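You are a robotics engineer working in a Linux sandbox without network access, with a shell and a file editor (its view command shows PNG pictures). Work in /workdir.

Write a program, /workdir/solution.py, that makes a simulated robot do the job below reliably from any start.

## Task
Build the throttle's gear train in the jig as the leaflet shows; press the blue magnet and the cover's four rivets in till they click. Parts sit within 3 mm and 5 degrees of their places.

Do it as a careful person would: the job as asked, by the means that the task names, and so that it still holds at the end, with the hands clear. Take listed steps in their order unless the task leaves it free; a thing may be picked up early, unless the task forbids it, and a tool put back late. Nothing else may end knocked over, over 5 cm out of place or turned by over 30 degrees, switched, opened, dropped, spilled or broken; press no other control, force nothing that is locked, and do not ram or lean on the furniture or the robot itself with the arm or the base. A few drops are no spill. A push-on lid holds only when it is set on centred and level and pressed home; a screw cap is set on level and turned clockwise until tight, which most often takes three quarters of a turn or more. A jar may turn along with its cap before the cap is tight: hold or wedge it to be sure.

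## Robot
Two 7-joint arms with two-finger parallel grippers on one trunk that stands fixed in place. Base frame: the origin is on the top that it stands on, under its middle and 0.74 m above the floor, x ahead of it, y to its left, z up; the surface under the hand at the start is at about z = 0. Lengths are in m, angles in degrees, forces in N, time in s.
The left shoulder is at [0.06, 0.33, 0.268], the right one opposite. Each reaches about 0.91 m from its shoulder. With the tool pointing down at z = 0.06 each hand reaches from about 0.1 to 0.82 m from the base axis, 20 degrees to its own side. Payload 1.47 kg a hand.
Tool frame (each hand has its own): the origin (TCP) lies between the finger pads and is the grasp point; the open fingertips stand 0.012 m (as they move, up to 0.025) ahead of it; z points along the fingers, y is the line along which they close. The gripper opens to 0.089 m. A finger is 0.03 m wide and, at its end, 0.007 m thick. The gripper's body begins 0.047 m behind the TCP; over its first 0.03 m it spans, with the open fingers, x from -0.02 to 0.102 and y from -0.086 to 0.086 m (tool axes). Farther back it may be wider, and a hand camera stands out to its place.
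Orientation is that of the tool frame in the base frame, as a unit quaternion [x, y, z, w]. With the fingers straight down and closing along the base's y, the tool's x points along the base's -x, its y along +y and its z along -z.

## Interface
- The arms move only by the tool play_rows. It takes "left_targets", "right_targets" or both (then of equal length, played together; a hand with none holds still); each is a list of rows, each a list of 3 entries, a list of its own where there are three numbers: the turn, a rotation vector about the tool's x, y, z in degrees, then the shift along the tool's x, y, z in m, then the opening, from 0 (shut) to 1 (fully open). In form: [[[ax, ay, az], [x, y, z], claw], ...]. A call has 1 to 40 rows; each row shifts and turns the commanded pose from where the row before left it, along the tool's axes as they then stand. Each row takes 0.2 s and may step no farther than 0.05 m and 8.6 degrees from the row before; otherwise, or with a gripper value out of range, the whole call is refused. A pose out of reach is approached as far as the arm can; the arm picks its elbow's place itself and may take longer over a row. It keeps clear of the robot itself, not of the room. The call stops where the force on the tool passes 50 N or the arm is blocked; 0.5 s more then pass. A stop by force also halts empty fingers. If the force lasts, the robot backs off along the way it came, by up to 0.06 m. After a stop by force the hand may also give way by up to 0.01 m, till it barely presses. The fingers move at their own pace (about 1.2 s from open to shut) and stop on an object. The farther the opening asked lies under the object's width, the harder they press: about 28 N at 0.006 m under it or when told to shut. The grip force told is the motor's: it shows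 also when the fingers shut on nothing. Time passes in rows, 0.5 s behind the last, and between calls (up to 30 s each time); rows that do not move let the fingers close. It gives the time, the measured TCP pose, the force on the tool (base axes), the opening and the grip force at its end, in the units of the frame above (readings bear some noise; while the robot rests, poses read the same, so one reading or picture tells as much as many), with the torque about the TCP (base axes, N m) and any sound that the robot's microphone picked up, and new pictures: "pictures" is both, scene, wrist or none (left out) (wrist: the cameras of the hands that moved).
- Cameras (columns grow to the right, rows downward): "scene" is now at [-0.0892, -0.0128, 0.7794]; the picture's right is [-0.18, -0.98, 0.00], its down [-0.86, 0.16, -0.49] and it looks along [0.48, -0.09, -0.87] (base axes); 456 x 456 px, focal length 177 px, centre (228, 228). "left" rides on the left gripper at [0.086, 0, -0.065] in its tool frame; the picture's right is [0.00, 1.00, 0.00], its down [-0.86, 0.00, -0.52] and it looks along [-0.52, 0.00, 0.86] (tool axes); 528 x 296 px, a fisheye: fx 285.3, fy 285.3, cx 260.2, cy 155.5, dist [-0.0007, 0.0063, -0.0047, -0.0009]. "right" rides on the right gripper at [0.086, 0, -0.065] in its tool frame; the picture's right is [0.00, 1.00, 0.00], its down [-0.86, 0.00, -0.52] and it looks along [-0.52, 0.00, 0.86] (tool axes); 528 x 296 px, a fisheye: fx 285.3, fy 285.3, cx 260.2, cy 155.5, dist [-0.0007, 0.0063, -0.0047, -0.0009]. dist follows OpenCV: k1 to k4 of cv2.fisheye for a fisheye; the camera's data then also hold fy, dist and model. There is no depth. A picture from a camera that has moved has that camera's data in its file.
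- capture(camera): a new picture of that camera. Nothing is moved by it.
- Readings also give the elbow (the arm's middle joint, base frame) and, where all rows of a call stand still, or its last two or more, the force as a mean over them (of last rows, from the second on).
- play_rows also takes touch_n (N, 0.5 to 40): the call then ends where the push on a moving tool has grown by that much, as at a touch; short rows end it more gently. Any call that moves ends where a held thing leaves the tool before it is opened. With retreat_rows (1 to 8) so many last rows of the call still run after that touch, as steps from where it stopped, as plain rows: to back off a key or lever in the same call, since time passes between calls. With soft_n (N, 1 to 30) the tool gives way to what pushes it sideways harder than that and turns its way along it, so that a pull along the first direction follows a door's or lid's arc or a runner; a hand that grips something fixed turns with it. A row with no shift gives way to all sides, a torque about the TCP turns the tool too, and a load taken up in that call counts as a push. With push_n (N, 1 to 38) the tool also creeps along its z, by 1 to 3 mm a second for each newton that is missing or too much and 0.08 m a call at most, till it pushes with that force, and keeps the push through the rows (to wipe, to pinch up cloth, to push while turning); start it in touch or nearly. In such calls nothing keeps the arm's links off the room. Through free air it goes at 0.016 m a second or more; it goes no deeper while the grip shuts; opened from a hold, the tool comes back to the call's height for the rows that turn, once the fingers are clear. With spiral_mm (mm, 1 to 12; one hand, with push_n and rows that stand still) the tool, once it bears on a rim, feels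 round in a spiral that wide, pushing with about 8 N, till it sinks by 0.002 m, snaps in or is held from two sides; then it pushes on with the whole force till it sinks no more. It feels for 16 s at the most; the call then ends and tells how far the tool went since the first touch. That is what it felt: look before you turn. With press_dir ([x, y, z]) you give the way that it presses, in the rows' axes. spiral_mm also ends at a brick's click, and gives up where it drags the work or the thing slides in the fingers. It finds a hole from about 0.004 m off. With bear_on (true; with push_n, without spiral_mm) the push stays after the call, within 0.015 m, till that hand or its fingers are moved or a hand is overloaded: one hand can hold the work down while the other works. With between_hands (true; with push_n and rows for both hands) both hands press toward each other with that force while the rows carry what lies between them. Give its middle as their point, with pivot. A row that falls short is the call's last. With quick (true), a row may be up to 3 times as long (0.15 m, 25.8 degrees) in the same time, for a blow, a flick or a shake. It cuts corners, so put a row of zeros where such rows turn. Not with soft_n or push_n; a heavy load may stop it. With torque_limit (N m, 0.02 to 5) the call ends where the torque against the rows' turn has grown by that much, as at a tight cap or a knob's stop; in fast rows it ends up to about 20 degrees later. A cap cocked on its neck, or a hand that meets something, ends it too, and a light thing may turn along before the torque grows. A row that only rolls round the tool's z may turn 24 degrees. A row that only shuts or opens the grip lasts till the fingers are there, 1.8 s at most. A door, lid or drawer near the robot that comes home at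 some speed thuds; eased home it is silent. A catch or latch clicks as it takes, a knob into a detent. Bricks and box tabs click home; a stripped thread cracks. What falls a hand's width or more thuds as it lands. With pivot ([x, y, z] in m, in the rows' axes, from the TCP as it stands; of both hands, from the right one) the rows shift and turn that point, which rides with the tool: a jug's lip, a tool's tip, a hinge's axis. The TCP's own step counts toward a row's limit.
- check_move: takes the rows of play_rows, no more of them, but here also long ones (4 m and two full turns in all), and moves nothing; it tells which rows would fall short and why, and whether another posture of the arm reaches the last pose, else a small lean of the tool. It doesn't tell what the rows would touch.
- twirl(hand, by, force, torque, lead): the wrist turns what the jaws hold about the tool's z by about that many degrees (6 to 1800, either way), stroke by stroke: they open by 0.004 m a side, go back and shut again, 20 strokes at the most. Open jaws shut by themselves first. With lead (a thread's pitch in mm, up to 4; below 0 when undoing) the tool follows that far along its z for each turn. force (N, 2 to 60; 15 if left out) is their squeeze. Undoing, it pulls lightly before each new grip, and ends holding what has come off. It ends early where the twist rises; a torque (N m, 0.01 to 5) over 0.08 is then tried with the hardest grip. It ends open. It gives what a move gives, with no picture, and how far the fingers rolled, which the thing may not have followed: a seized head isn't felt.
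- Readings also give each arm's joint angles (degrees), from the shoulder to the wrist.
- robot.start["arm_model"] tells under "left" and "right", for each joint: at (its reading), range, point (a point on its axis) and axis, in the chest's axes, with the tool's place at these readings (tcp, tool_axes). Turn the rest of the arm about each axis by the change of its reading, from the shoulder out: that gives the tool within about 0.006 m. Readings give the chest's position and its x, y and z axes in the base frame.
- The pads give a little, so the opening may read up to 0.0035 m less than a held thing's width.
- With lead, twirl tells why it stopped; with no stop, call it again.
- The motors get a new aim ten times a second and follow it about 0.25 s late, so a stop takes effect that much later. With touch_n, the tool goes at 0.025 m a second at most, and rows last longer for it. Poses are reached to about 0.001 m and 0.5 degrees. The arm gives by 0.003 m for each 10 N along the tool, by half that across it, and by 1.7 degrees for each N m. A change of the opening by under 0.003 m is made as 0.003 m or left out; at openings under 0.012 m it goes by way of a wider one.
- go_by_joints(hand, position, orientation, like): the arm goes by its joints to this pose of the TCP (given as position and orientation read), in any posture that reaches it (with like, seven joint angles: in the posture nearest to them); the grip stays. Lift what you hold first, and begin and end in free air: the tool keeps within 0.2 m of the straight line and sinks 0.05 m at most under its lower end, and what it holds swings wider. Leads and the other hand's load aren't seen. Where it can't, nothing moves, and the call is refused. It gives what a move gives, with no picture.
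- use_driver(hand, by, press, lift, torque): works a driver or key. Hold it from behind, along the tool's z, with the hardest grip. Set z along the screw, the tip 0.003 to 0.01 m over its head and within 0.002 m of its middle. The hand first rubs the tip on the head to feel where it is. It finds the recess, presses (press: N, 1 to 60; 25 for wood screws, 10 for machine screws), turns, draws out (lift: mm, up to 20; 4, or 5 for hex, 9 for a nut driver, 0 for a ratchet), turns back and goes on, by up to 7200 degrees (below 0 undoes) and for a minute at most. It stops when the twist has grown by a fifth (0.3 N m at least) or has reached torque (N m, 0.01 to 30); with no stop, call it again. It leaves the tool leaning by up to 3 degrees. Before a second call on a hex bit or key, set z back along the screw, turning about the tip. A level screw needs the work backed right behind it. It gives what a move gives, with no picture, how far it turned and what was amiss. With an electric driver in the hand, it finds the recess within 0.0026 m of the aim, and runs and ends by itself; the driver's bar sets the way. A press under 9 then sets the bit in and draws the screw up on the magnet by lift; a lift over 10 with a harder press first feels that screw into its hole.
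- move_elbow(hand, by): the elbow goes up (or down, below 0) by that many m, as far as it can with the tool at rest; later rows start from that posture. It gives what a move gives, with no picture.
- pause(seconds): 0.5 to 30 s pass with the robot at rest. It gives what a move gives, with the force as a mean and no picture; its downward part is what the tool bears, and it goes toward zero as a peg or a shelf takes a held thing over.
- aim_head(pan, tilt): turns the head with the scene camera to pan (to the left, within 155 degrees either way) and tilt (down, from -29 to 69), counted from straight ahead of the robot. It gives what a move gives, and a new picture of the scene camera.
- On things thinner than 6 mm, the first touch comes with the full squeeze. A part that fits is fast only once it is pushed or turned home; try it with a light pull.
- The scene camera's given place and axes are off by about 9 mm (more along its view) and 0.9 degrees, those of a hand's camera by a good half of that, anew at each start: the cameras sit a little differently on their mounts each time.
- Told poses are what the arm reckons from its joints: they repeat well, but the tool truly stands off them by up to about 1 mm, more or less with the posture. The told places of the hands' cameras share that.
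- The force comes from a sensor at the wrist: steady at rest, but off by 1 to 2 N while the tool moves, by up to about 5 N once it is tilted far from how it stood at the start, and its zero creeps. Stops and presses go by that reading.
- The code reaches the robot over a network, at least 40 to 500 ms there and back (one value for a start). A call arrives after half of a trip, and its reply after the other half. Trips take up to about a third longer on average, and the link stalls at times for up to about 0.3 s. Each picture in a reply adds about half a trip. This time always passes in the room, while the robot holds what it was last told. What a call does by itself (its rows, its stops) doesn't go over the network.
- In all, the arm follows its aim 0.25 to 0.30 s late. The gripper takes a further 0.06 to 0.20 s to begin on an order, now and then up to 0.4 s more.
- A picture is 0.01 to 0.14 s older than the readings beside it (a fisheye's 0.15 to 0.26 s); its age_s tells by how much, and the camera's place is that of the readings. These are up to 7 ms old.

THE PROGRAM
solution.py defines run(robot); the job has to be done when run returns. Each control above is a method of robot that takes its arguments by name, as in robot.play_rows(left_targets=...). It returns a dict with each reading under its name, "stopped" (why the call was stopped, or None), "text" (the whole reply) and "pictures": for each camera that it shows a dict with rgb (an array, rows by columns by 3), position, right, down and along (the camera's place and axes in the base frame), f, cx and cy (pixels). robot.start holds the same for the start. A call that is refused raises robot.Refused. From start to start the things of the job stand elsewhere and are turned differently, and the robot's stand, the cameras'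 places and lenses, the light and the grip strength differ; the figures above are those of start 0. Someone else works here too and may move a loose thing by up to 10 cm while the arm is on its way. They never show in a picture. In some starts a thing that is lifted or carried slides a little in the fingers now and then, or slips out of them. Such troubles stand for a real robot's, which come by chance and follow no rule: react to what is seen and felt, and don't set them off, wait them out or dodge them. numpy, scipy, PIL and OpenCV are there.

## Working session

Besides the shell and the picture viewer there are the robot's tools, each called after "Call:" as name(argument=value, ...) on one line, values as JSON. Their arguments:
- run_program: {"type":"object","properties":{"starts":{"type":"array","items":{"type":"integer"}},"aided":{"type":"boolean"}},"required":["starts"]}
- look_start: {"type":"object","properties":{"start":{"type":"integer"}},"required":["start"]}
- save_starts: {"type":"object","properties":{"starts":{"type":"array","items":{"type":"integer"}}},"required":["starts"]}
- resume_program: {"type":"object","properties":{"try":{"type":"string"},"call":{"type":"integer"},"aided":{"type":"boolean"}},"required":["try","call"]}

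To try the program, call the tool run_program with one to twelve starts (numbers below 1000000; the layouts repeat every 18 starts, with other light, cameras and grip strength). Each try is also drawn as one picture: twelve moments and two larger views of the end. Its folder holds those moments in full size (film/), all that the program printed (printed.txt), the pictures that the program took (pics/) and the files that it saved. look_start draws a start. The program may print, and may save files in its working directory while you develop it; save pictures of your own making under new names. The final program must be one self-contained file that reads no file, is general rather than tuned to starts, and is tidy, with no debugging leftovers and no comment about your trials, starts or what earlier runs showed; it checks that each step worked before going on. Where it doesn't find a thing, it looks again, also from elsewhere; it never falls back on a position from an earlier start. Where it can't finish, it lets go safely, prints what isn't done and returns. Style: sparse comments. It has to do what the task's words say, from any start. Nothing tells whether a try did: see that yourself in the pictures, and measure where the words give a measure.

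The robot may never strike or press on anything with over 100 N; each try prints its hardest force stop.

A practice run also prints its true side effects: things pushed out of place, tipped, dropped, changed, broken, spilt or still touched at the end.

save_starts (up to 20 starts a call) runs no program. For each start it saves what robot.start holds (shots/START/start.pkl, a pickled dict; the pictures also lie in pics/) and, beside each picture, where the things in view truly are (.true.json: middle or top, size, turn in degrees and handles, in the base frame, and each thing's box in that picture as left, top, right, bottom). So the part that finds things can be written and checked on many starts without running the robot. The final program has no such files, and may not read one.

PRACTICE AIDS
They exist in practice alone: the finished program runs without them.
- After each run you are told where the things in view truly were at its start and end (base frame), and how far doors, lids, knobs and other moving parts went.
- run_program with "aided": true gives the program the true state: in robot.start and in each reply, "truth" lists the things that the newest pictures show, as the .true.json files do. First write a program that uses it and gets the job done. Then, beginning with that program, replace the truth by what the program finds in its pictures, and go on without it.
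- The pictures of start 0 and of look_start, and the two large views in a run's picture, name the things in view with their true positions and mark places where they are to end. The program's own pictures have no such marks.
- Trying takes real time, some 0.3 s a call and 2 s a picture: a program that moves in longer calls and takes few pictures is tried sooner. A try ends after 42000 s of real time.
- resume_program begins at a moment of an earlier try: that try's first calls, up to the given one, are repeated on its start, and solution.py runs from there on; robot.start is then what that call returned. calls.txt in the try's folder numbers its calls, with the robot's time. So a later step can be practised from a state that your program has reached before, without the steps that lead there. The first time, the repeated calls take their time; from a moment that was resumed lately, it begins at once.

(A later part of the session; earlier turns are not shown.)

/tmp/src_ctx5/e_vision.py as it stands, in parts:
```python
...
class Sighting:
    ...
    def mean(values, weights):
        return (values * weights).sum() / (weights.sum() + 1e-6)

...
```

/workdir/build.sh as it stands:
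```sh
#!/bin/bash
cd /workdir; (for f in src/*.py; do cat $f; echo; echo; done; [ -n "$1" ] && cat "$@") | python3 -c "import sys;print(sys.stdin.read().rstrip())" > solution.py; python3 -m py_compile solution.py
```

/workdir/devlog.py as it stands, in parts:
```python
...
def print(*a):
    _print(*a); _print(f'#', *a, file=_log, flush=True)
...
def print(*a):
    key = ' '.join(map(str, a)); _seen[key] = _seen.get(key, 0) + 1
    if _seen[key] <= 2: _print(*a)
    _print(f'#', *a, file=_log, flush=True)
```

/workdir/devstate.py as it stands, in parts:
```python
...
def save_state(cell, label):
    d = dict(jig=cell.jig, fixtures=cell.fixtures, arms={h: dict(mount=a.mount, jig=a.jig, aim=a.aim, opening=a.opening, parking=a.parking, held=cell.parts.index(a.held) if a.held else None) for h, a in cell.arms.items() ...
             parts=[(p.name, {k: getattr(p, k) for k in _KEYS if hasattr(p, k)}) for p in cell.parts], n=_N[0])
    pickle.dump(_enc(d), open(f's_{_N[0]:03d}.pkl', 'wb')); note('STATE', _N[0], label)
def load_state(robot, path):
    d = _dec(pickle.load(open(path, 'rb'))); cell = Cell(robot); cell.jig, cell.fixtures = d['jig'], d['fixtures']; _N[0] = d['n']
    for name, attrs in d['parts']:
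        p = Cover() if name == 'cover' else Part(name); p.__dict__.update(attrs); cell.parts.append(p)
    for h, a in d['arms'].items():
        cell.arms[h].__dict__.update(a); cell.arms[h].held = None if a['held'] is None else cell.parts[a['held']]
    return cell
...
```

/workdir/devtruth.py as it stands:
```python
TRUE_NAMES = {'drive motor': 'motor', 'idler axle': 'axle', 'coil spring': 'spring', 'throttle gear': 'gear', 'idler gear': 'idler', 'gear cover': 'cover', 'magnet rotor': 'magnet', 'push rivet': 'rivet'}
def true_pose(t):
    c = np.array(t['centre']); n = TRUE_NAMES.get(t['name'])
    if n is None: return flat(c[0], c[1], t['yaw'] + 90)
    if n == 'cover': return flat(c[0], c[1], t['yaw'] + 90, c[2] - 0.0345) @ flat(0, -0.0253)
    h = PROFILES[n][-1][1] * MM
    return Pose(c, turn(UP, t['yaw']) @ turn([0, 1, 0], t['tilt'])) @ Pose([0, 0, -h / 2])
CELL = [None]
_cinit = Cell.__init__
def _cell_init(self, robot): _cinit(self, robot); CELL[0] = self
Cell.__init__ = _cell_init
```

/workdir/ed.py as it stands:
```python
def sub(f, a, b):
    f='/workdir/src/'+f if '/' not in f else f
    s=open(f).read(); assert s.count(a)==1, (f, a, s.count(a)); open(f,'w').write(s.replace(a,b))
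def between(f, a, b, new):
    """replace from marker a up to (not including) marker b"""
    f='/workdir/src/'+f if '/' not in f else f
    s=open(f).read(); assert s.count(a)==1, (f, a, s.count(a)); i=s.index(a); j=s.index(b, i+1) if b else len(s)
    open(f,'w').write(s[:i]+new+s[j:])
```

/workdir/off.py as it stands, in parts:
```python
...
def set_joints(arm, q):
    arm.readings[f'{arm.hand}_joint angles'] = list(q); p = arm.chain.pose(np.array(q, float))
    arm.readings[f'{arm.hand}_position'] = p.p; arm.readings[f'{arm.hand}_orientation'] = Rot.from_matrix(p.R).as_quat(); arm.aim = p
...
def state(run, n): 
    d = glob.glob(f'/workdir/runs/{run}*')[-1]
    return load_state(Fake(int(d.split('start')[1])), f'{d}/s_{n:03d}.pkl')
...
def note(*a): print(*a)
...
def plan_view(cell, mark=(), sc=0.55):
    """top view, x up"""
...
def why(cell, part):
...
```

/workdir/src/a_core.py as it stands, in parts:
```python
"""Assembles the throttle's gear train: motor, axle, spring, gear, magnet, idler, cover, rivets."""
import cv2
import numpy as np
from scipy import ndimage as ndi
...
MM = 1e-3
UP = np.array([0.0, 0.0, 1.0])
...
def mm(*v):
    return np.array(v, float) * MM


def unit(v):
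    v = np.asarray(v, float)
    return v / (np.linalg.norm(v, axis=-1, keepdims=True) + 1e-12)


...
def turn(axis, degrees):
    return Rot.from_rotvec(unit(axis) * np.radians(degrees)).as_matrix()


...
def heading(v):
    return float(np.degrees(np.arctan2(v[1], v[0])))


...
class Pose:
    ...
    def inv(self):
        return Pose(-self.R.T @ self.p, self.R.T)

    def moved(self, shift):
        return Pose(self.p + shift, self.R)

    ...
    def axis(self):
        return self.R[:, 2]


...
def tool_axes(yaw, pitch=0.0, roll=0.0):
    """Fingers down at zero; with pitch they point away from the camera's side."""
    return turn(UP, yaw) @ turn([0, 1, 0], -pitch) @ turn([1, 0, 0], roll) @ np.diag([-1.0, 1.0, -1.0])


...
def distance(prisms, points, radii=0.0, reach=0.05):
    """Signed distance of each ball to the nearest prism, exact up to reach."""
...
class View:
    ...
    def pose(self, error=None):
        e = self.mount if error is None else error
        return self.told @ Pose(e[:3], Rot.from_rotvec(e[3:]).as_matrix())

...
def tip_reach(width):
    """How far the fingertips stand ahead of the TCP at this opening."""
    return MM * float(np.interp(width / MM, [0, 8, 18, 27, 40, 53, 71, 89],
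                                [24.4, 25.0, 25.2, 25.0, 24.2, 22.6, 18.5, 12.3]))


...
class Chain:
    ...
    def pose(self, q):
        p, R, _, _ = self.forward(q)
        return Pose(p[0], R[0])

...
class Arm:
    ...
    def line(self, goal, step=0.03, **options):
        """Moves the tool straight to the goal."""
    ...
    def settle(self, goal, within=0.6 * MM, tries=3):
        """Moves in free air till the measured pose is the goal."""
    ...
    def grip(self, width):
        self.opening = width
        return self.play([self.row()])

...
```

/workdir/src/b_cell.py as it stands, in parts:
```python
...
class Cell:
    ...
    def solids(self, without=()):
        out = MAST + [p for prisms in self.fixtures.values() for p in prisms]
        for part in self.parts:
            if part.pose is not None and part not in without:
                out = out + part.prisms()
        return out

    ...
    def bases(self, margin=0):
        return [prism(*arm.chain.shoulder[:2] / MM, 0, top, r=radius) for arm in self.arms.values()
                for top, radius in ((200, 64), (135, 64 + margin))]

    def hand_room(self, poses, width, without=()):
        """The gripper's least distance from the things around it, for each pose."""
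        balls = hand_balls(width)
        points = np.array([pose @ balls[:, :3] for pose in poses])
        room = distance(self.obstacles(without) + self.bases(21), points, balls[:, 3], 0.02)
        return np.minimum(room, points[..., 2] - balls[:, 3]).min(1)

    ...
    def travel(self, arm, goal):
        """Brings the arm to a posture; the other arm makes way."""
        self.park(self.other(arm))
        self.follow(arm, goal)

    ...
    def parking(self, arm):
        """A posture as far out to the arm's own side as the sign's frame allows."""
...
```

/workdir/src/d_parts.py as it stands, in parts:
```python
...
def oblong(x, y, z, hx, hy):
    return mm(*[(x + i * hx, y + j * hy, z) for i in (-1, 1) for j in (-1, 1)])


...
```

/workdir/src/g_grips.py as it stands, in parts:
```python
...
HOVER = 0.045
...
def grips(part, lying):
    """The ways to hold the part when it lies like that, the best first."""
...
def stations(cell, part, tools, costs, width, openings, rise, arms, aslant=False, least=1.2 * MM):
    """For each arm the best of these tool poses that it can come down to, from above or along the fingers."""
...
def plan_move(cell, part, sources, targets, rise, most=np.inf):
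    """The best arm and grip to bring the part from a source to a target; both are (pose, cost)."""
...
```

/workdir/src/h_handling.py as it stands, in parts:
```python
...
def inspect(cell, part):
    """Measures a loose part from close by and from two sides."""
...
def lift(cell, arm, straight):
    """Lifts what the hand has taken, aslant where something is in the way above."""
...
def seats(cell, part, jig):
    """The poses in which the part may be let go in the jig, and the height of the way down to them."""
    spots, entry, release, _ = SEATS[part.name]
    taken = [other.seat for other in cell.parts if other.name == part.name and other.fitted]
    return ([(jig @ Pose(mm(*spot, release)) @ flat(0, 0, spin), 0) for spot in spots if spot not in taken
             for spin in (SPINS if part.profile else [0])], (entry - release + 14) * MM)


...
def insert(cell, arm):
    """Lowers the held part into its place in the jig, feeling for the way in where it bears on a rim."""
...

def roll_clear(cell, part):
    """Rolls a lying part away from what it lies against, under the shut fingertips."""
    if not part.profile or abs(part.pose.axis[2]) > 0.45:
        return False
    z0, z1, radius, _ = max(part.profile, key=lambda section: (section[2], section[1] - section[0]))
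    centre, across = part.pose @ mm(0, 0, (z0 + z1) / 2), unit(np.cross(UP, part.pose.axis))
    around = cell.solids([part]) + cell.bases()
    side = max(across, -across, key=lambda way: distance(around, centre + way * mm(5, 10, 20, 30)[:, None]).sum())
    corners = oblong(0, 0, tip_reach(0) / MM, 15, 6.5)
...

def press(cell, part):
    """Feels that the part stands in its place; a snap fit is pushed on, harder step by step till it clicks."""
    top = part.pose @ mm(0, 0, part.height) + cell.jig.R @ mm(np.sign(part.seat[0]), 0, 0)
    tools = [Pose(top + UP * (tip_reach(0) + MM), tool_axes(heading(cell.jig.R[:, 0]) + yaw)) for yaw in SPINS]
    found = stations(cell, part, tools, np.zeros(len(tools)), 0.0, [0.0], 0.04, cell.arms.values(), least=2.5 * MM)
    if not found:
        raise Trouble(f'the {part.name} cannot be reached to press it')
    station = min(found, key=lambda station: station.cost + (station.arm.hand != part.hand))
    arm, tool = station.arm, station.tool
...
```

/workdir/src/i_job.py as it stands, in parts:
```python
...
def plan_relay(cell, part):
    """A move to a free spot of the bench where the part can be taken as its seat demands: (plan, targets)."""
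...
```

View /workdir/runs/027_start7/film.png

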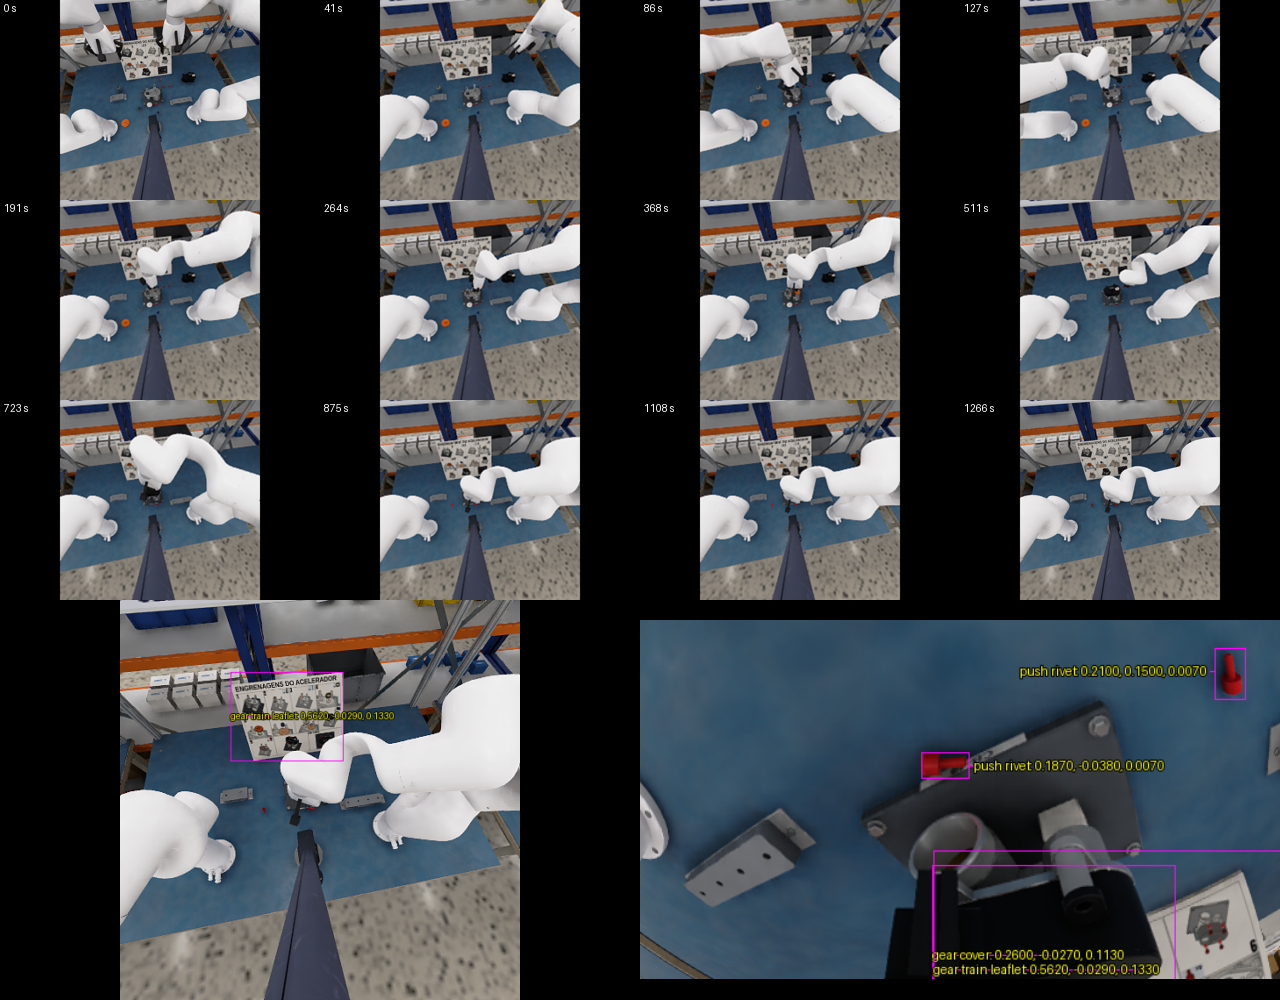

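```bash
cd /workdir && cat off.py; cat t22.py; cat t25.py
```

```text
# offline helpers: load the program's code and saved views
import pickle, glob, sys, numpy as np, cv2
exec(compile(''.join(open(f).read() + '\n' for f in sorted(glob.glob('/workdir/src/*.py'))), 'prog', 'exec'))
np.set_printoptions(precision=2, suppress=True, linewidth=160)
class Fake:
    class Refused(Exception): pass
    def __init__(s, n): s.start = pickle.load(open(f'/workdir/shots/{n % 18}/start.pkl', 'rb'))
def set_joints(arm, q):
    arm.readings[f'{arm.hand}_joint angles'] = list(q); p = arm.chain.pose(np.array(q, float))
    arm.readings[f'{arm.hand}_position'] = p.p; arm.readings[f'{arm.hand}_orientation'] = Rot.from_matrix(p.R).as_quat(); arm.aim = p
def load(f, mount=None):
    d = pickle.load(open(f, 'rb'))
    if 'told' in d:
        R = d['told'][1]
        pic = dict(rgb=d['rgb'], f=d['focal'][0], fy=d['focal'][1], cx=d['centre'][0], cy=d['centre'][1], dist=d['dist'], position=d['told'][0], right=R[:, 0], down=R[:, 1], along=R[:, 2])
        v = View(pic, d['mount'] if mount is None else mount, Pose(*d['tool']), d['width']); v.truth = d.get('truth'); v.hand = d['hand']
    else:
        v = View(d, np.zeros(6) if mount is None else mount); v.tool = v.told @ CAMERA.inv(); v.width = FULL_OPEN
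    v.name = f.split('/')[-1][:-4]
    return v
def zoom(view, centre, half, sc, curves=(), gamma=1.0, pix=(), label=None, rgb=None):
    u, v = view.project(np.array(centre))
    M = np.array([[-1/sc, 0, u+half], [0, -1/sc, v+half]]); n = int(2*half*sc)
    im = cv2.warpAffine(view.rgb if rgb is None else rgb, M, (n, n), flags=cv2.INTER_CUBIC | cv2.WARP_INVERSE_MAP)
    im = (255*(im/255.)**gamma).astype(np.uint8)[..., ::-1].copy()
    for uvs, col in [(view.project(P), (0, 255, 0)) for P in curves] + [(p, (255, 0, 255)) for p in pix]:
        for a in np.stack([(u+half-uvs[:, 0])*sc, (v+half-uvs[:, 1])*sc], -1): cv2.circle(im, (int(a[0]*16), int(a[1]*16)), 13, col, -1, cv2.LINE_AA, 4)
    if label: cv2.putText(im, label, (3, 14), 0, 0.45, (0, 255, 255), 1)
    return im
def grid(ims, cols, out='/workdir/v/m.png'):
    H = max(i.shape[0] for i in ims); W = max(i.shape[1] for i in ims)
    ims = [np.pad(i, ((0, H-i.shape[0]), (0, W-i.shape[1]), (0, 0))) for i in ims]
    while len(ims) % cols: ims.append(ims[0]*0)
    cv2.imwrite(out, np.vstack([np.hstack(ims[i:i+cols]) for i in range(0, len(ims), cols)]))
exec(open('/workdir/devtruth.py').read())
def dataset(run, pat='*'):
    cal = pickle.load(open(f'/workdir/runs/{run}/cal.pkl', 'rb'))
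    views = []
    for f in sorted(glob.glob(f'/workdir/runs/{run}/v_{pat}.pkl')):
        v = load(f); v.mount = cal['mount'][v.hand]; views.append(v)
    return cal, views
RUNS = [f'011_start{n}' for n in (108, 112, 118, 119, 121, 122)]
def make(n): return Cover() if n == 'cover' else Part(n)
def true_cell(run, cal, truth=None):
    cell = Cell(Fake(int(run.split('start')[1]))); cell.jig = Pose(*cal['jig']['right'])
    cell.fixtures = dict(jig=placed(cell.jig, JIG), racks=placed(cell.jig, HOLDER + RACK), sign=placed(cell.jig, SIGN_FRAME))
    for t in truth or cal['truth']:
        if t['name'] in TRUE_NAMES:
            p = make(TRUE_NAMES[t['name']]); p.pose = true_pose(t); p.c = np.array(t['centre']); p.t = t; cell.parts.append(p)
        else: cell.fixtures['leaflet'] = placed(true_pose(t), LEAFLET); cell.leaflet = true_pose(t)
    return cell
_N = [0]
exec(open('/workdir/devstate.py').read())
def state(run, n): 
    d = glob.glob(f'/workdir/runs/{run}*')[-1]
    return load_state(Fake(int(d.split('start')[1])), f'{d}/s_{n:03d}.pkl')
def vw(run, n): return load(glob.glob(f'/workdir/runs/{run}*/v_{n:03d}_*.pkl')[-1])
def note(*a): print(*a)
def layout(n):
    """a cell with the true first poses of layout n"""
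    if n == 6: d = '/workdir/runs/024_start0'
    ds = [d for d in sorted(glob.glob('/workdir/runs/0*_start*')) if int(d.split('start')[1]) % 18 == n and glob.glob(d + '/s_0[0-7]*.pkl') and glob.glob(d + '/v_*survey.pkl')]
    d = ds[-1]; f = sorted(glob.glob(d + '/s_*.pkl'))[0]
    cell = load_state(Fake(n), f); T = []
    for g in sorted(glob.glob(d + '/v_*.pkl')):
        if int(g.split('/v_')[1][:3]) > int(f[-7:-4]): break
        for t in pickle.load(open(g, 'rb'))['truth'] or []:
            if t['name'] in TRUE_NAMES and not any(u['name'] == t['name'] and norm(np.array(u['centre']) - t['centre']) < 0.008 for u in T): T.append(t)
    for p in cell.parts:
        p.surveyed = p.pose
        ts = [t for t in T if TRUE_NAMES[t['name']] == p.name]
        if p.name == 'axle' or not ts: continue
        t = min(ts, key=lambda t: norm(np.array(t['centre']) - p.pose @ p.middle)) if p.pose is not None else ts[0]
        T.remove(t); p.pose = true_pose(t); p.t = t
        if 5 < t['tilt'] < 175 and p.surveyed is not None: p.pose = p.surveyed.moved(t['centre'] - p.surveyed @ p.middle)
        if p.name == 'rivet' and abs(t['tilt'] - 90) < 2 or t['tilt'] < 2: p.pose = p.pose.moved(-UP * p.lowest(p.pose) * (abs(p.lowest(p.pose)) < 0.002))
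        if p.profile: p.pose = levelled(p.pose)
    for arm in cell.arms.values(): set_joints(arm, cell.parking(arm))
    cell.run = d
    return cell
def plan_view(cell, mark=(), sc=0.55):
    """top view, x up"""
    im = np.full((int(800*sc), int(1300*sc), 3), 255, np.uint8)
    def px(P): return np.stack([(0.65 - P[:, 1]) * 1e3 * sc, (0.7 - P[:, 0]) * 1e3 * sc], -1).astype(np.int32)
    around = np.round(ring((0, 0, 0), 1, 16)[1], 9)
    def draw(prisms, col):
        for frame, size in prisms:
            rim = np.sign(around) * size[:3] + around * size[3]
            cv2.polylines(im, [cv2.convexHull(px(frame @ np.vstack([rim + UP * size[2], rim - UP * size[2]])))], True, col, 1, cv2.LINE_AA)
    for k, v in cell.fixtures.items():
        if k != 'sign': draw(v, (150, 150, 150))
    draw(MAST + cell.bases(21), (0, 0, 0))
    for p in cell.parts:
        if p.pose is not None: draw(p.prisms(), dict(rivet=(0, 0, 255), gear=(0, 140, 255), magnet=(255, 0, 0), spring=(0, 200, 200), motor=(0, 160, 0)).get(p.name, (90, 60, 90)))
    return im
def why(cell, part):
    for g in grips(part, part.pose):
        tools = [part.pose @ flat(0, 0, s) @ g.tool for s in g.spins]
        rooms = np.array([cell.hand_room([t.moved(UP * r) for t in tools], wider(g.width, 2.5), [part]) for r in (0, 0.012, 0.028, 0.045)]) * 1e3
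        out = []
        for j in np.argsort(-rooms.min(0))[:3]:
            if rooms[:, j].min() > -3:
                o = []
                for arm in cell.arms.values():
                    q, c = arm.chain.postures([tools[j]]); ok = np.isfinite(c[0])
                    o.append(f'{arm.hand[0]}:' + (f'{c[0].min():.1f}/{cell.arm_room(arm, q[0][ok]).max() * 1e3:.0f}' if ok.any() else '-'))
                out.append(f'{g.spins[j]} {np.round(rooms[:, j]).astype(int)} ' + ' '.join(o))
        if out: print('  ', g.name, round(g.cost, 1), ' | '.join(out))
def nearest(cell, x, y): return min(cell.parts, key=lambda p: norm((cell.jig.inv() @ (p.pose @ p.middle))[:2] - mm(x, y)))
# offline plan check on all layouts, from the first saved state of a run
from off import *
import time,re
for n in map(int,sys.argv[1:]):
    cell=layout(n)
    out=[]
    for name in ORDER:
        part=cell.part(name); t0=time.time()
        if part.pose is None: out.append(f'{name}:MISSING'); part.fitted=True; part.seat=None; continue
        if part.profile and not part.racked: part.pose=levelled(part.pose)
        S,rise=seats(cell,part,cell.jig)
        plan=plan_move(cell,part,[(part.pose,0)],S,rise,most=5.9)
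        s=f'{name[:3]}:'+(f'{plan.pick.arm.hand[0]}{plan.grip.name[1]}={plan.cost:.1f}' if plan else 'NONE')
        if lying_over(cell,part): s+='(under)'
        if plan:
            k=put_stations(cell,part,plan.grip.tool,plan.grip.width,S,rise,[plan.pick.arm])[0].index; seat=S[k][0]
        else: seat=S[0][0]
        if not plan or plan.cost>8.5:
            p2=plan_relay(cell,part); s+=f'<{len(p2[1]) if p2 else 0},{time.time()-t0:.0f}s>'; p2=p2 and p2[0]
            if not p2: s+=str(np.round(cell.jig.inv()@(part.pose@part.middle)/MM))
            s+='/relay '+(f'{p2.pick.arm.hand[0]}{p2.grip.name}={p2.cost:.1f}' if p2 else 'NONE')
        spots,entry,release,home=SEATS[name]
        part.seat=min(spots,key=lambda sp:norm(mm(*sp)-(cell.jig.inv()@seat.p)[:2])); part.pose=seat.moved(mm(0,0,home-release)); part.fitted=True
        out.append(s)
    print(n,' '.join(out),flush=True)
from off import *
for n,x,y,name in ((11,-93,220,(19,4)),(11,-93,220,(19,3)),(12,-132,-188,(26,6)),(12,-132,-188,(28,7))):
    cell=layout(n); p=nearest(cell,x,y); cell.parts=[p]
    for g in grips(p,p.pose):
        if g.name!=name: continue
        for s in g.spins:
            tool=p.pose@flat(0,0,s)@g.tool
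            if cell.hand_room([tool],wider(g.width,2.5),[p])[0]<0.0005: continue
            for arm in cell.arms.values():
                for c,_,q in cell.ranked(arm,[tool],[0])[:2]:
                    out=[]
                    for rise in (0.0,0.025,0.045):
                        h,st=arm.chain.solve([tool.moved(UP*rise)],[q],16); out.append((round(st[0],1),round(cell.arm_room(arm,h)[0]*1e3)))
                    print(n,g.name,s,np.round(tool.axis,2),arm.hand,round(c,1),np.round(q),np.round(h[0]),out)
```

```bash
cd /workdir && cat > t26.py <<'E'
from off import *
import time
cell=state('027_start7',369)
for arm in cell.arms.values(): set_joints(arm, cell.parking(arm))
part=cell.part('rivet'); print(part.pose.p, part.pose.axis, cell.jig.inv()@(part.pose@part.middle)/MM)
z0, z1, radius, _ = max(part.profile, key=lambda section: (section[2], section[1] - section[0]))
centre, across = part.pose @ mm(0, 0, (z0 + z1) / 2), unit(np.cross(UP, part.pose.axis))
around = cell.solids([part]) + cell.bases()
side = max(across, -across, key=lambda way: distance(around, centre + way * mm(5, 10, 20, 30)[:, None]).sum())
print(centre, side)
corners = oblong(0, 0, tip_reach(0) / MM, 15, 6.5)
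for yaw, half in ((0, 13), (90, 5), (180, 13), (270, 5)):
    for lean in range(-60, 61, 15):
        R = turn(side, lean) @ tool_axes(heading(side) + yaw)
        tips = corners @ R.T
        edge = tips[tips[:, 2] < tips[:, 2].min() + 1e-5].mean(0)
        o=[]
        for behind in (-8, -1, 2, 5):
            roll = min(behind + half, 14) * MM
            tool = Pose(centre + UP * radius * MM - side * behind * MM - edge, R)
            o.append(np.round(cell.hand_room([tool,tool.moved(2 * roll * side),tool.moved(UP*0.045),tool.moved(-tool.axis*0.045)], 0.0, [part])/MM).astype(int))
        print(yaw,lean,np.round(R[:,2],1),*o)
cv2.imwrite('v/m.png',plan_view(cell,sc=1.0))
E
python3 t26.py
```

```text
[ 0.19 -0.03  0.01] [-0.42 -0.91  0.  ] [-72.82  14.87   7.  ]
[ 0.18 -0.05  0.01] [-0.91  0.42 -0.  ]
0 -60 [ 0.4  0.8 -0.5] [-40 -37 -35 -59] [-42 -34 -36 -59] [-42 -34 -36 -59] [-43 -35 -36 -59]
0 -45 [ 0.3  0.6 -0.7] [ 7 12 10  6] [ 4 13  3  5] [ 4 14  0  5] [ 3 13 -3  5]
0 -30 [ 0.2  0.5 -0.9] [ 4 14 10 16] [-3 15  3 12] [-6 15  0 10] [-6 15 -3  9]
0 -15 [ 0.1  0.2 -1. ] [-7 -8 10 10] [-6 -8  3  3] [-5 -8  0  0] [-8 -8 -3 -3]
0 0 [ 0.  0. -1.] [-25 -25  10  10] [-23 -26   3   3] [-22 -26   0   0] [-20 -26  -3  -3]
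0 15 [-0.1 -0.2 -1. ] [-29 -33   3  -6] [-28 -33   3  -3] [-28 -33   0  -3] [-28 -33  -3  -5]
0 30 [-0.2 -0.5 -0.9] [-32 -31  -9  -8] [-30 -32  -6  -9] [-28 -32  -9  -9] [-25 -32 -11 -12]
0 45 [-0.3 -0.6 -0.7] [-24 -28 -11 -11] [-22 -31  -7 -11] [-20 -31  -9 -11] [-18 -31 -11 -12]
0 60 [-0.4 -0.8 -0.5] [-14 -14 -14  -5] [-11 -17 -13  -7] [-12 -17 -10  -9] [-15 -15 -12 -10]
90 -60 [ 0.4  0.8 -0.5] [-36 -38 -27 -51] [-38 -36 -28 -53] [-38 -35 -28 -54] [-38 -34 -28 -54]
90 -45 [ 0.3  0.6 -0.7] [ 6  4 12 15] [ 3  7  5 14] [ 2  8  2 14] [ 1 10  0 12]
90 -30 [ 0.2  0.5 -0.9] [-1 -4  5 14] [-5 -1  1  7] [-6  1  0  5] [-6  2 -1  2]
90 -15 [ 0.1  0.2 -1. ] [-11 -11   0   4] [-11 -11  -4   0] [-14 -11  -4  -1] [-17 -10  -6  -2]
90 0 [ 0.  0. -1.] [-11 -14  -2  -2] [-15 -10  -6  -6] [-18 -10  -6  -6] [-21 -11  -7  -7]
90 15 [-0.1 -0.2 -1. ] [-13 -17  -3  -6] [-18 -12  -4  -9] [-20 -11  -6 -11] [-23 -13  -8 -11]
90 30 [-0.2 -0.5 -0.9] [-21 -26  -7 -13] [-27 -20 -10 -17] [-28 -17 -12 -18] [-28 -14 -12 -18]
90 45 [-0.3 -0.6 -0.7] [-23 -29 -18 -26] [-30 -22 -19 -30] [-32 -19 -19 -31] [-32 -19 -19 -30]
90 60 [-0.4 -0.8 -0.5] [-26 -30 -27 -22] [-30 -25 -30 -25] [-30 -22 -31 -24] [-30 -22 -31 -25]
180 -60 [ 0.4  0.8 -0.5] [-40 -37 -35 -59] [-42 -34 -36 -59] [-42 -34 -36 -59] [-43 -35 -36 -59]
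180 -45 [ 0.3  0.6 -0.7] [ 7 10 10  6] [4 7 3 5] [4 7 0 5] [ 3  8 -3  5]
180 -30 [ 0.2  0.5 -0.9] [-4 -8 10 16] [ -3 -11   3  12] [ -6 -12   0  10] [ -6 -11  -3   9]
180 -15 [ 0.1  0.2 -1. ] [ -4 -13  10  10] [ -3 -14   3   3] [ -5 -14   0   0] [ -8 -14  -3  -3]
180 0 [ 0.  0. -1.] [-8 -6 10 10] [ -8 -12   3   3] [ -8 -12   0   0] [ -8 -10  -3  -3]
180 15 [-0.1 -0.2 -1. ] [-13  -6   5   1] [-13  -5   3  -2] [-13  -6   0  -3] [-13  -3  -3  -5]
180 30 [-0.2 -0.5 -0.9] [-22 -14  -4  -8] [-25  -8  -6  -9] [-25  -8  -9  -9] [-25 -10 -11 -12]
180 45 [-0.3 -0.6 -0.7] [-26 -19  -7  -8] [-26 -12  -7 -11] [-26 -11  -9 -11] [-26 -14 -11 -12]
180 60 [-0.4 -0.8 -0.5] [-16 -14 -16  -5] [-16 -11 -16  -7] [-16 -10 -17  -9] [-16 -11 -16 -10]
270 -60 [ 0.4  0.8 -0.5] [-36 -38 -27 -51] [-38 -36 -28 -53] [-38 -35 -28 -54] [-38 -34 -28 -54]
270 -45 [ 0.3  0.6 -0.7] [ 6  4 12 15] [ 3  7  5 14] [ 2  8  2 14] [ 1 10  0 12]
270 -30 [ 0.2  0.5 -0.9] [-1 -4  5 14] [-5 -1  1  7] [-6  1  0  5] [-6  2 -1  2]
270 -15 [ 0.1  0.2 -1. ] [-11 -11   0   4] [-11 -11  -4   0] [-14 -11  -4  -1] [-17 -10  -6  -2]
270 0 [ 0.  0. -1.] [-11 -14  -2  -2] [-15 -10  -6  -6] [-18 -10  -6  -6] [-21 -11  -7  -7]
270 15 [-0.1 -0.2 -1. ] [-13 -17  -3  -6] [-18 -12  -4  -9] [-20 -11  -6 -11] [-23 -13  -8 -11]
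270 30 [-0.2 -0.5 -0.9] [-21 -26  -7 -13] [-27 -20 -10 -17] [-28 -17 -12 -18] [-28 -14 -12 -18]
270 45 [-0.3 -0.6 -0.7] [-23 -29 -18 -26] [-30 -22 -19 -30] [-32 -19 -19 -31] [-32 -19 -19 -30]
270 60 [-0.4 -0.8 -0.5] [-26 -30 -27 -22] [-30 -25 -30 -25] [-30 -22 -31 -24] [-30 -19 -31 -25]
```

View /workdir/v/m.png

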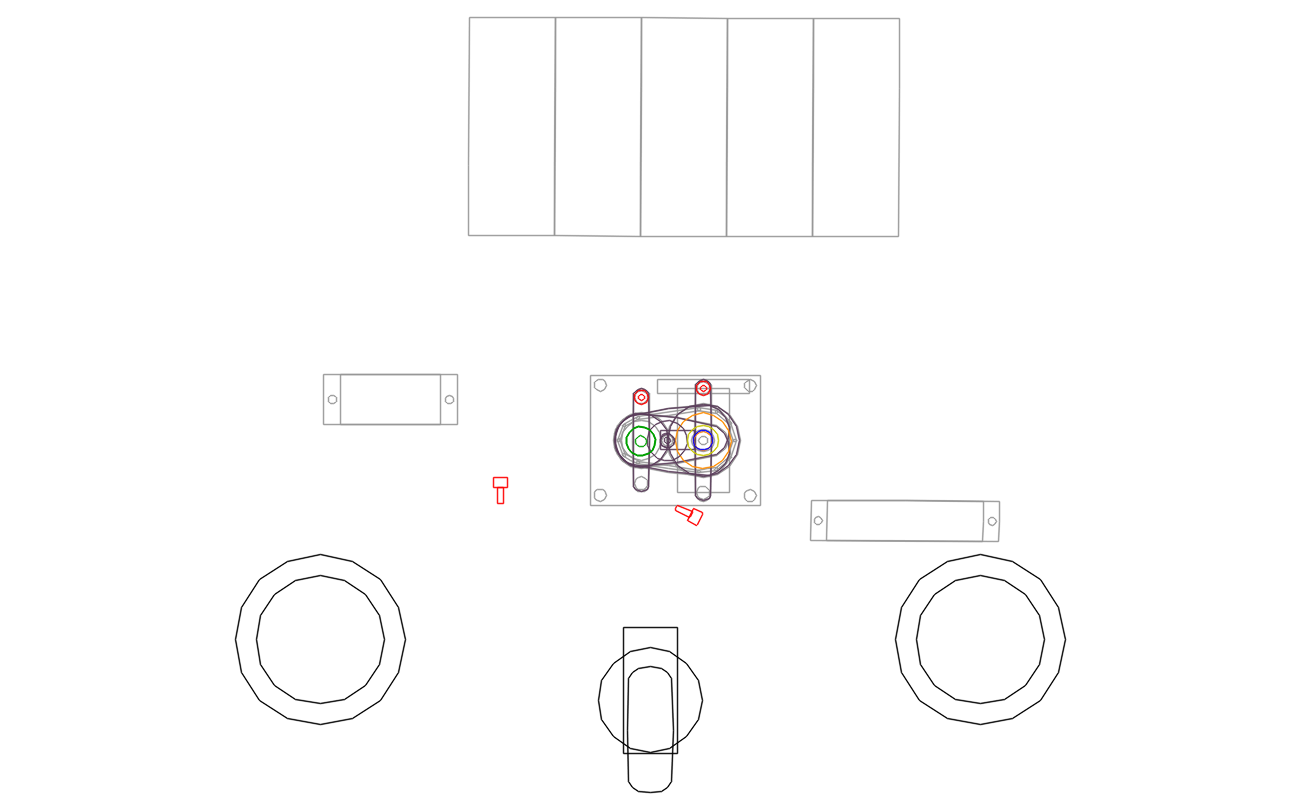

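```bash
cd /workdir && cat ed.py && cat > /tmp/e1.py <<'E'
import sys; sys.path.insert(0,'/workdir')
from ed import *
between('/workdir/src/h_handling.py','def roll_clear(cell, part):','def press(cell, part):','''def plan_roll(cell, part):
    """How to roll a lying part away from what it lies against: (station, the hand's stroke, the part's shift)."""
    z0, z1, radius, _ = max(part.profile, key=lambda section: (section[2], section[1] - section[0]))
    centre, across = part.pose @ mm(0, 0, (z0 + z1) / 2), unit(np.cross(UP, part.pose.axis))
    around = cell.solids([part]) + cell.bases()
    side = max(across, -across, key=lambda way: distance(around, centre + way * mm(5, 10, 20, 30)[:, None]).sum())
    level, corners = np.cross(UP, side), oblong(0, 0, tip_reach(0) / MM, 15, 6.5)
    options = []
    for skew, slope, lean, yaw in product((-25, 0, 25), (-20, -10, 0, 15), range(-45, 46, 15), range(0, 360, 90)):
        tilt = turn(level, slope)
        edge, normal = tilt @ turn(UP, skew) @ side, tilt @ UP
        R = tilt @ turn(UP, skew) @ turn(side, lean) @ tool_axes(heading(side) + yaw)
        tips, half = corners @ R.T, 5 if yaw % 180 else 13
        middle = tips[tips @ normal < (tips @ normal).min() + 1e-5].mean(0)
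        for behind in (-8, -3, 2):
            roll = min(behind + half, 8 if skew else 14) * MM
            touch = centre + normal * radius * MM + level * roll * (edge @ level) / 2
            if roll > 3 * MM:
                cost = (lean / 50) ** 2 + (slope / 20) ** 2 + abs(skew) / 50 + (0.014 - roll) * 300
                options.append((cost, Pose(touch - edge * behind * MM - middle, R), roll * (side + tilt @ side), roll * side))
    room = cell.hand_room([tool.moved(stroke) for _, tool, stroke, _ in options], 0.0, [part])
    options = [option for option, gap in zip(options, room) if gap > 2 * MM]
    found = stations(cell, part, [option[1] for option in options], [option[0] for option in options],
                     0.0, [0.0], HOVER, cell.arms.values(), aslant=True)
    return found and (found[0], *options[found[0].index][2:])


def roll_clear(cell, part):
    """Rolls a lying part into the open under the shut fingertips."""
    found = part.profile and abs(part.pose.axis[2]) < 0.45 and plan_roll(cell, part)
    if not found:
        return False
    station, stroke, shift = found
    arm, tool = station.arm, station.tool
    note('roll', part.name, arm.hand, np.round(stroke / MM), np.round(tool.axis, 2))
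    arm.grip(0)
    cell.travel(arm, station.posture)
    arm.settle(tool.moved(station.way * 0.012), MM)
    if arm.line(tool.moved(-station.way * 0.003), 0.0015, touch_n=3)['stopped']:
        arm.line(arm.aim.moved(stroke), 0.002, push_n=4, press_dir=(arm.pose.R.T @ -UP).tolist())
        part.pose = part.pose.moved(shift)
    arm.aim = arm.pose
    lift(cell, arm, False)
    return True


''')
sub('/workdir/src/a_core.py','import cv2\n','from itertools import product\n\nimport cv2\n')
E
python3 /tmp/e1.py; cat > t26.py <<'E'
from off import *
import time
cell=state('027_start7',369)
for arm in cell.arms.values(): set_joints(arm, cell.parking(arm))
part=cell.part('rivet')
for k in range(4):
    t0=time.time(); f=plan_roll(cell,part); print(time.time()-t0)
    if not f: break
    s,stroke,shift=f; print(s.arm.hand,s.cost,s.tool.axis,s.tool.R[:,0],s.posture,stroke/MM,shift/MM, cell.hand_room([s.tool],0,[part])/MM)
    part.pose=part.pose.moved(shift)
    t0=time.time();plan=plan_move(cell,part,[(part.pose,0)],*seats(cell,part,cell.jig),most=5.9); print('direct',plan and plan.cost,time.time()-t0)
    t0=time.time();p2=plan_relay(cell,part); print('relay',p2 and (p2[0].cost,p2[0].grip.name),time.time()-t0)
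    if plan or p2: break
E
python3 t26.py
```

```text
def sub(f, a, b):
    f='/workdir/src/'+f if '/' not in f else f
    s=open(f).read(); assert s.count(a)==1, (f, a, s.count(a)); open(f,'w').write(s.replace(a,b))
def between(f, a, b, new):
    """replace from marker a up to (not including) marker b"""
    f='/workdir/src/'+f if '/' not in f else f
    s=open(f).read(); assert s.count(a)==1, (f, a, s.count(a)); i=s.index(a); j=s.index(b, i+1) if b else len(s)
    open(f,'w').write(s[:i]+new+s[j:])
0.8989269733428955
right 3.9677160903185675 [ 0.23 -0.11 -0.97] [-0.61  0.75 -0.23] [ 33.19 -16.67  45.1  157.59  -4.84  37.57 -49.23] [-14.24   6.67  -2.07] [-7.24  3.39 -0.  ] [4.82]
direct None 1.0902674198150635
relay None 34.68738532066345
1.0949575901031494
right 3.7008445058521193 [ 0.23 -0.11 -0.97] [-0.61  0.75 -0.23] [ 34.08 -17.28  45.05 157.75  -4.05  38.04 -49.17] [-14.24   6.67  -2.07] [-7.24  3.39 -0.  ] [8.54]
direct None 1.1452136039733887
relay None 33.6686737537384
1.134767770767212
right 1.8342011830221794 [-0.01 -0.55 -0.84] [-0.87  0.41 -0.26] [ 31.68  15.5   45.16 129.13 -17.03  74.26 -62.12] [-24.92  11.68  -3.62] [-12.68   5.94  -0.  ] [4.05]
direct 21.675016342461376 1.312678575515747
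relay (np.float64(12.847553161961988), (6, 6)) 12.408750534057617
```

```bash
cd /workdir && cat > t27.py <<'E'
from off import *
import time
cell=state('027_start7',369)
for arm in cell.arms.values(): set_joints(arm, cell.parking(arm))
part=cell.part('rivet'); p0=part.pose
for d in (8,16):
    part.pose=p0.moved(np.array([-0.91,0.42,0])*d*MM); print(d)
    why(cell,part)
    G=grips(part,part.pose); print(len(G),[ (g.name,round(g.cost,1)) for g in G if g.cost>11])
E
python3 t27.py
```

```text
8
   (14, 3) 2.8 180 [-2  4  4  3] l:0.0/-54 r:-
   (14, 3) 2.8 0 [1 4 4 3] l:0.8/-54 r:- | 10 [-1  7  8  5] l:1.4/-89 r:- | -10 [-1  1  1 -2] l:0.5/-53 r:-
   (14, 4) 3.0 190 [0 4 8 5] l:0.0/-2 r:2.3/50 | 200 [-2 10 11  8] l:0.1/-9 r:-
   (14, 4) 3.0 10 [0 4 8 5] l:1.6/-53 r:2.4/50 | 20 [-2 10 11  8] l:2.4/-9 r:-
   (14, 5) 3.5 200 [-3  0  3  8] l:0.1/2 r:0.3/9
   (14, 5) 3.5 20 [-3  0  3  8] l:2.5/2 r:0.3/9
   (14, 6) 4.4 200 [-2 -2  2  7] l:0.6/5 r:0.3/5
   (14, 6) 4.4 20 [-2 -2  2  7] l:2.1/5 r:0.1/5
   (6, 3) 8.8 10 [-1  3  5  5] l:1.5/-90 r:- | 20 [-2  8 11 10] l:2.2/-16 r:-
   (6, 4) 9.0 200 [-1  0  0  7] l:0.1/-12 r:0.7/44
   (6, 4) 9.0 20 [-1  0  0  7] l:2.4/-13 r:0.7/44
162 [((26, 6), np.float64(11.0)), ((26, 6), np.float64(11.0)), ((26, 6), np.float64(11.0)), ((26, 6), np.float64(11.0)), ((28, 6), np.float64(11.0)), ((28, 6), np.float64(11.0)), ((28, 6), np.float64(11.0)), ((28, 6), np.float64(11.0)), ((28, 6), np.float64(11.0)), ((28, 6), np.float64(11.0)), ((28, 6), np.float64(11.0)), ((28, 6), np.float64(11.0)), ((26, 6), np.float64(11.2)), ((26, 6), np.float64(11.2)), ((26, 6), np.float64(11.2)), ((26, 6), np.float64(11.2)), ((28, 7), np.float64(11.2)), ((28, 5), np.float64(11.2)), ((28, 7), np.float64(11.2)), ((28, 5), np.float64(11.2)), ((28, 7), np.float64(11.2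)), ((28, 5), np.float64(11.2)), ((28, 7), np.float64(11.2)), ((28, 5), np.float64(11.2)), ((6, 9), 11.3), ((6, 9), 11.3), ((26, 6), np.float64(11.3)), ((26, 6), np.float64(11.3)), ((26, 6), np.float64(11.3)), ((26, 6), np.float64(11.3)), ((28, 5), np.float64(11.3)), ((28, 7), np.float64(11.3)), ((28, 5), np.float64(11.3)), ((28, 7), np.float64(11.3)), ((28, 5), np.float64(11.3)), ((28, 7), np.float64(11.3)), ((28, 5), np.float64(11.3)), ((28, 7), np.float64(11.3)), ((26, 6), np.float64(11.7)), ((26, 6), np.float64(11.7)), ((26, 6), np.float64(11.7)), ((26, 6), np.float64(11.7)), ((28, 7), np.float64(11.7)), ((28, 5), np.float64(11.7)), ((28, 7), np.float64(11.7)), ((28, 5), np.float64(11.7)), ((28, 7), np.float64(11.7)), ((28, 5), np.float64(11.7)), ((28, 7), np.float64(11.7)), ((28, 5), np.float64(11.7)), ((26, 6), np.float64(11.7)), ((26, 6), np.float64(11.7)), ((26, 6), np.float64(11.7)), ((26, 6), np.float64(11.7)), ((28, 5), np.float64(11.7)), ((28, 7), np.float64(11.7)), ((28, 5), np.float64(11.7)), ((28, 7), np.float64(11.7)), ((28, 5), np.float64(11.7)), ((28, 7), np.float64(11.7)), ((28, 5), np.float64(11.7)), ((28, 7), np.float64(11.7)), ((6, 10), 11.9), ((6, 10), 11.9), ((6, 7), np.float64(12.3)), ((6, 7), np.float64(12.3)), ((26, 6), np.float64(12.3)), ((26, 6), np.float64(12.3)), ((28, 5), np.float64(12.3)), ((28, 7), np.float64(12.3)), ((28, 5), np.float64(12.3)), ((28, 7), np.float64(12.3)), ((26, 6), np.float64(12.4)), ((26, 6), np.float64(12.4)), ((28, 5), np.float64(12.4)), ((28, 7), np.float64(12.4)), ((28, 5), np.float64(12.4)), ((28, 7), np.float64(12.4)), ((6, 11), 12.7), ((6, 11), 12.7), ((26, 6), np.float64(12.9)), ((26, 6), np.float64(12.9)), ((26, 6), np.float64(12.9)), ((26, 6), np.float64(12.9)), ((26, 6), np.float64(12.9)), ((26, 6), np.float64(12.9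)), ((26, 6), np.float64(12.9)), ((26, 6), np.float64(12.9)), ((26, 7), np.float64(13.3)), ((26, 5), np.float64(13.3)), ((26, 7), np.float64(13.3)), ((26, 7), np.float64(13.3)), ((26, 5), np.float64(13.3)), ((26, 5), np.float64(13.3)), ((26, 7), np.float64(13.3)), ((26, 5), np.float64(13.3)), ((26, 5), np.float64(13.3)), ((26, 7), np.float64(13.3)), ((26, 5), np.float64(13.3)), ((26, 7), np.float64(13.3)), ((26, 5), np.float64(13.3)), ((26, 7), np.float64(13.3)), ((26, 5), np.float64(13.3)), ((26, 7), np.float64(13.3))]
16
   (14, 3) 2.8 180 [-2  9 11 11] l:0.0/-53 r:-
   (14, 3) 2.8 0 [ 2  9 11 11] l:0.9/-53 r:- | -10 [-1  5  5  6] l:0.5/-53 r:- | 10 [-1 11 16 13] l:1.5/-93 r:-
   (14, 4) 3.0 190 [ 0  6 10 11] l:0.0/1 r:2.1/50 | 200 [-2  4  7  8] l:0.1/-16 r:-
   (14, 4) 3.0 10 [ 0  6 10 11] l:1.7/-55 r:2.2/50 | 20 [-2  4  7  8] l:2.3/-16 r:-
   (14, 5) 3.5 200 [-3  4  6  6] l:0.1/-3 r:0.3/2
   (14, 5) 3.5 20 [-3  4  6  6] l:2.5/-3 r:0.3/2
   (14, 6) 4.4 200 [-2  0  0  0] l:0.6/-2 r:0.2/-2
   (14, 6) 4.4 20 [-2  0  0  0] l:2.1/-2 r:0.1/-2
   (6, 3) 8.8 180 [-2 -1  4  6] l:0.0/-41 r:-
   (6, 3) 8.8 10 [ 0  9 10  9] l:1.5/-87 r:- | 0 [-1 -1  4  6] l:0.9/-41 r:- | 20 [-2 10 11 14] l:2.1/-12 r:-
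   (6, 4) 9.0 200 [-1  4  6 10] l:0.1/-20 r:0.7/38
   (6, 4) 9.0 20 [-1  4  6 10] l:2.4/-20 r:0.7/38
   (6, 5) 9.5 200 [-1 -2 -1 -1] l:0.1/-4 r:0.3/-4
   (6, 5) 9.5 20 [-1 -2 -1 -1] l:2.3/-4 r:0.3/-4
   (6, 6) 10.4 200 [-1  8 12 15] l:0.9/12 r:0.3/12
   (6, 6) 10.4 20 [-1  8 12 15] l:2.6/12 r:0.1/12
   (28, 6) 10.7 0 [-1 -1  0  5] l:0.9/46 r:0.1/50
   (28, 6) 11.0 0 [-3  0  1  5] l:1.9/42 r:0.0/36
   (28, 7) 11.2 0 [0 5 5 5] l:1.8/17 r:0.1/-3
   (28, 7) 11.2 0 [0 5 5 5] l:0.8/17 r:1.0/-3
   (28, 7) 11.3 0 [0 6 6 6] l:1.8/17 r:0.1/-5
   (28, 7) 11.3 0 [0 6 6 6] l:0.8/17 r:1.0/-5
   (26, 6) 12.9 0 [ 1  1  5 11] l:0.0/50 r:0.1/50
   (26, 5) 13.3 0 [-3  7  5  1] l:0.1/33 r:0.7/39
   (26, 5) 13.3 0 [-3  6  4  0] l:0.1/33 r:0.7/40
162 [((26, 6), np.float64(11.0)), ((26, 6), np.float64(11.0)), ((26, 6), np.float64(11.0)), ((26, 6), np.float64(11.0)), ((28, 6), np.float64(11.0)), ((28, 6), np.float64(11.0)), ((28, 6), np.float64(11.0)), ((28, 6), np.float64(11.0)), ((28, 6), np.float64(11.0)), ((28, 6), np.float64(11.0)), ((28, 6), np.float64(11.0)), ((28, 6), np.float64(11.0)), ((26, 6), np.float64(11.2)), ((26, 6), np.float64(11.2)), ((26, 6), np.float64(11.2)), ((26, 6), np.float64(11.2)), ((28, 7), np.float64(11.2)), ((28, 5), np.float64(11.2)), ((28, 7), np.float64(11.2)), ((28, 5), np.float64(11.2)), ((28, 7), np.float64(11.2)), ((28, 5), np.float64(11.2)), ((28, 7), np.float64(11.2)), ((28, 5), np.float64(11.2)), ((6, 9), 11.3), ((6, 9), 11.3), ((26, 6), np.float64(11.3)), ((26, 6), np.float64(11.3)), ((26, 6), np.float64(11.3)), ((26, 6), np.float64(11.3)), ((28, 5), np.float64(11.3)), ((28, 7), np.float64(11.3)), ((28, 5), np.float64(11.3)), ((28, 5), np.float64(11.3)), ((28, 7), np.float64(11.3)), ((28, 7), np.float64(11.3)), ((28, 5), np.float64(11.3)), ((28, 7), np.float64(11.3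)), ((26, 6), np.float64(11.7)), ((26, 6), np.float64(11.7)), ((26, 6), np.float64(11.7)), ((26, 6), np.float64(11.7)), ((28, 7), np.float64(11.7)), ((28, 5), np.float64(11.7)), ((28, 7), np.float64(11.7)), ((28, 5), np.float64(11.7)), ((28, 7), np.float64(11.7)), ((28, 5), np.float64(11.7)), ((28, 7), np.float64(11.7)), ((28, 5), np.float64(11.7)), ((26, 6), np.float64(11.7)), ((26, 6), np.float64(11.7)), ((26, 6), np.float64(11.7)), ((26, 6), np.float64(11.7)), ((28, 5), np.float64(11.7)), ((28, 7), np.float64(11.7)), ((28, 5), np.float64(11.7)), ((28, 7), np.float64(11.7)), ((28, 5), np.float64(11.7)), ((28, 7), np.float64(11.7)), ((28, 5), np.float64(11.7)), ((28, 7), np.float64(11.7)), ((6, 10), 11.9), ((6, 10), 11.9), ((6, 7), np.float64(12.3)), ((6, 7), np.float64(12.3)), ((26, 6), np.float64(12.3)), ((26, 6), np.float64(12.3)), ((28, 7), np.float64(12.3)), ((28, 5), np.float64(12.3)), ((28, 5), np.float64(12.3)), ((28, 7), np.float64(12.3)), ((26, 6), np.float64(12.4)), ((26, 6), np.float64(12.4)), ((28, 7), np.float64(12.4)), ((28, 5), np.float64(12.4)), ((28, 5), np.float64(12.4)), ((28, 7), np.float64(12.4)), ((6, 11), 12.7), ((6, 11), 12.7), ((26, 6), np.float64(12.9)), ((26, 6), np.float64(12.9)), ((26, 6), np.float64(12.9)), ((26, 6), np.float64(12.9)), ((26, 6), np.float64(12.9)), ((26, 6), np.float64(12.9)), ((26, 6), np.float64(12.9)), ((26, 6), np.float64(12.9)), ((26, 7), np.float64(13.3)), ((26, 5), np.float64(13.3)), ((26, 7), np.float64(13.3)), ((26, 7), np.float64(13.3)), ((26, 5), np.float64(13.3)), ((26, 5), np.float64(13.3)), ((26, 7), np.float64(13.3)), ((26, 5), np.float64(13.3)), ((26, 5), np.float64(13.3)), ((26, 7), np.float64(13.3)), ((26, 5), np.float64(13.3)), ((26, 7), np.float64(13.3)), ((26, 5), np.float64(13.3)), ((26, 7), np.float64(13.3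)), ((26, 5), np.float64(13.3)), ((26, 7), np.float64(13.3))]
```

```bash
cd /workdir && cat > devone.py <<'E'
def run(robot):
    cell = load_state(robot, '/workdir/runs/024_start7/s_358.pkl')
    part = cell.part('rivet')
    inspect(cell, part)
    note('before', part.pose @ part.middle, part.pose.axis)
    roll_clear(cell, part)
    note('expected', part.pose @ part.middle)
    inspect(cell, part)
    note('after', part.pose @ part.middle, part.pose.axis)
    save_state(cell, 'x')
    station, stroke, shift = plan_roll(cell, part)
    arm, tool = station.arm, station.tool
    stroke = unit(part.pose.axis * [1, 1, 0]) * 0.03
    note('room', cell.hand_room([tool.moved(stroke * f) for f in (0, .5, 1)], 0.0, [part]))
    arm.grip(0)
    cell.travel(arm, station.posture)
    arm.settle(tool.moved(station.way * 0.012), MM)
    if arm.line(tool.moved(-station.way * 0.003), 0.0015, touch_n=3)['stopped']:
        arm.line(arm.aim.moved(stroke), 0.002, push_n=4, press_dir=(arm.pose.R.T @ -UP).tolist())
        part.pose = part.pose.moved(stroke)
    arm.aim = arm.pose
    lift(cell, arm, False)
    note('expected', part.pose @ part.middle)
    inspect(cell, part)
    note('after', part.pose @ part.middle, part.pose.axis)
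E
./build.sh devlog.py devtruth.py devstate.py devone.py
```

```text
(no output)
```

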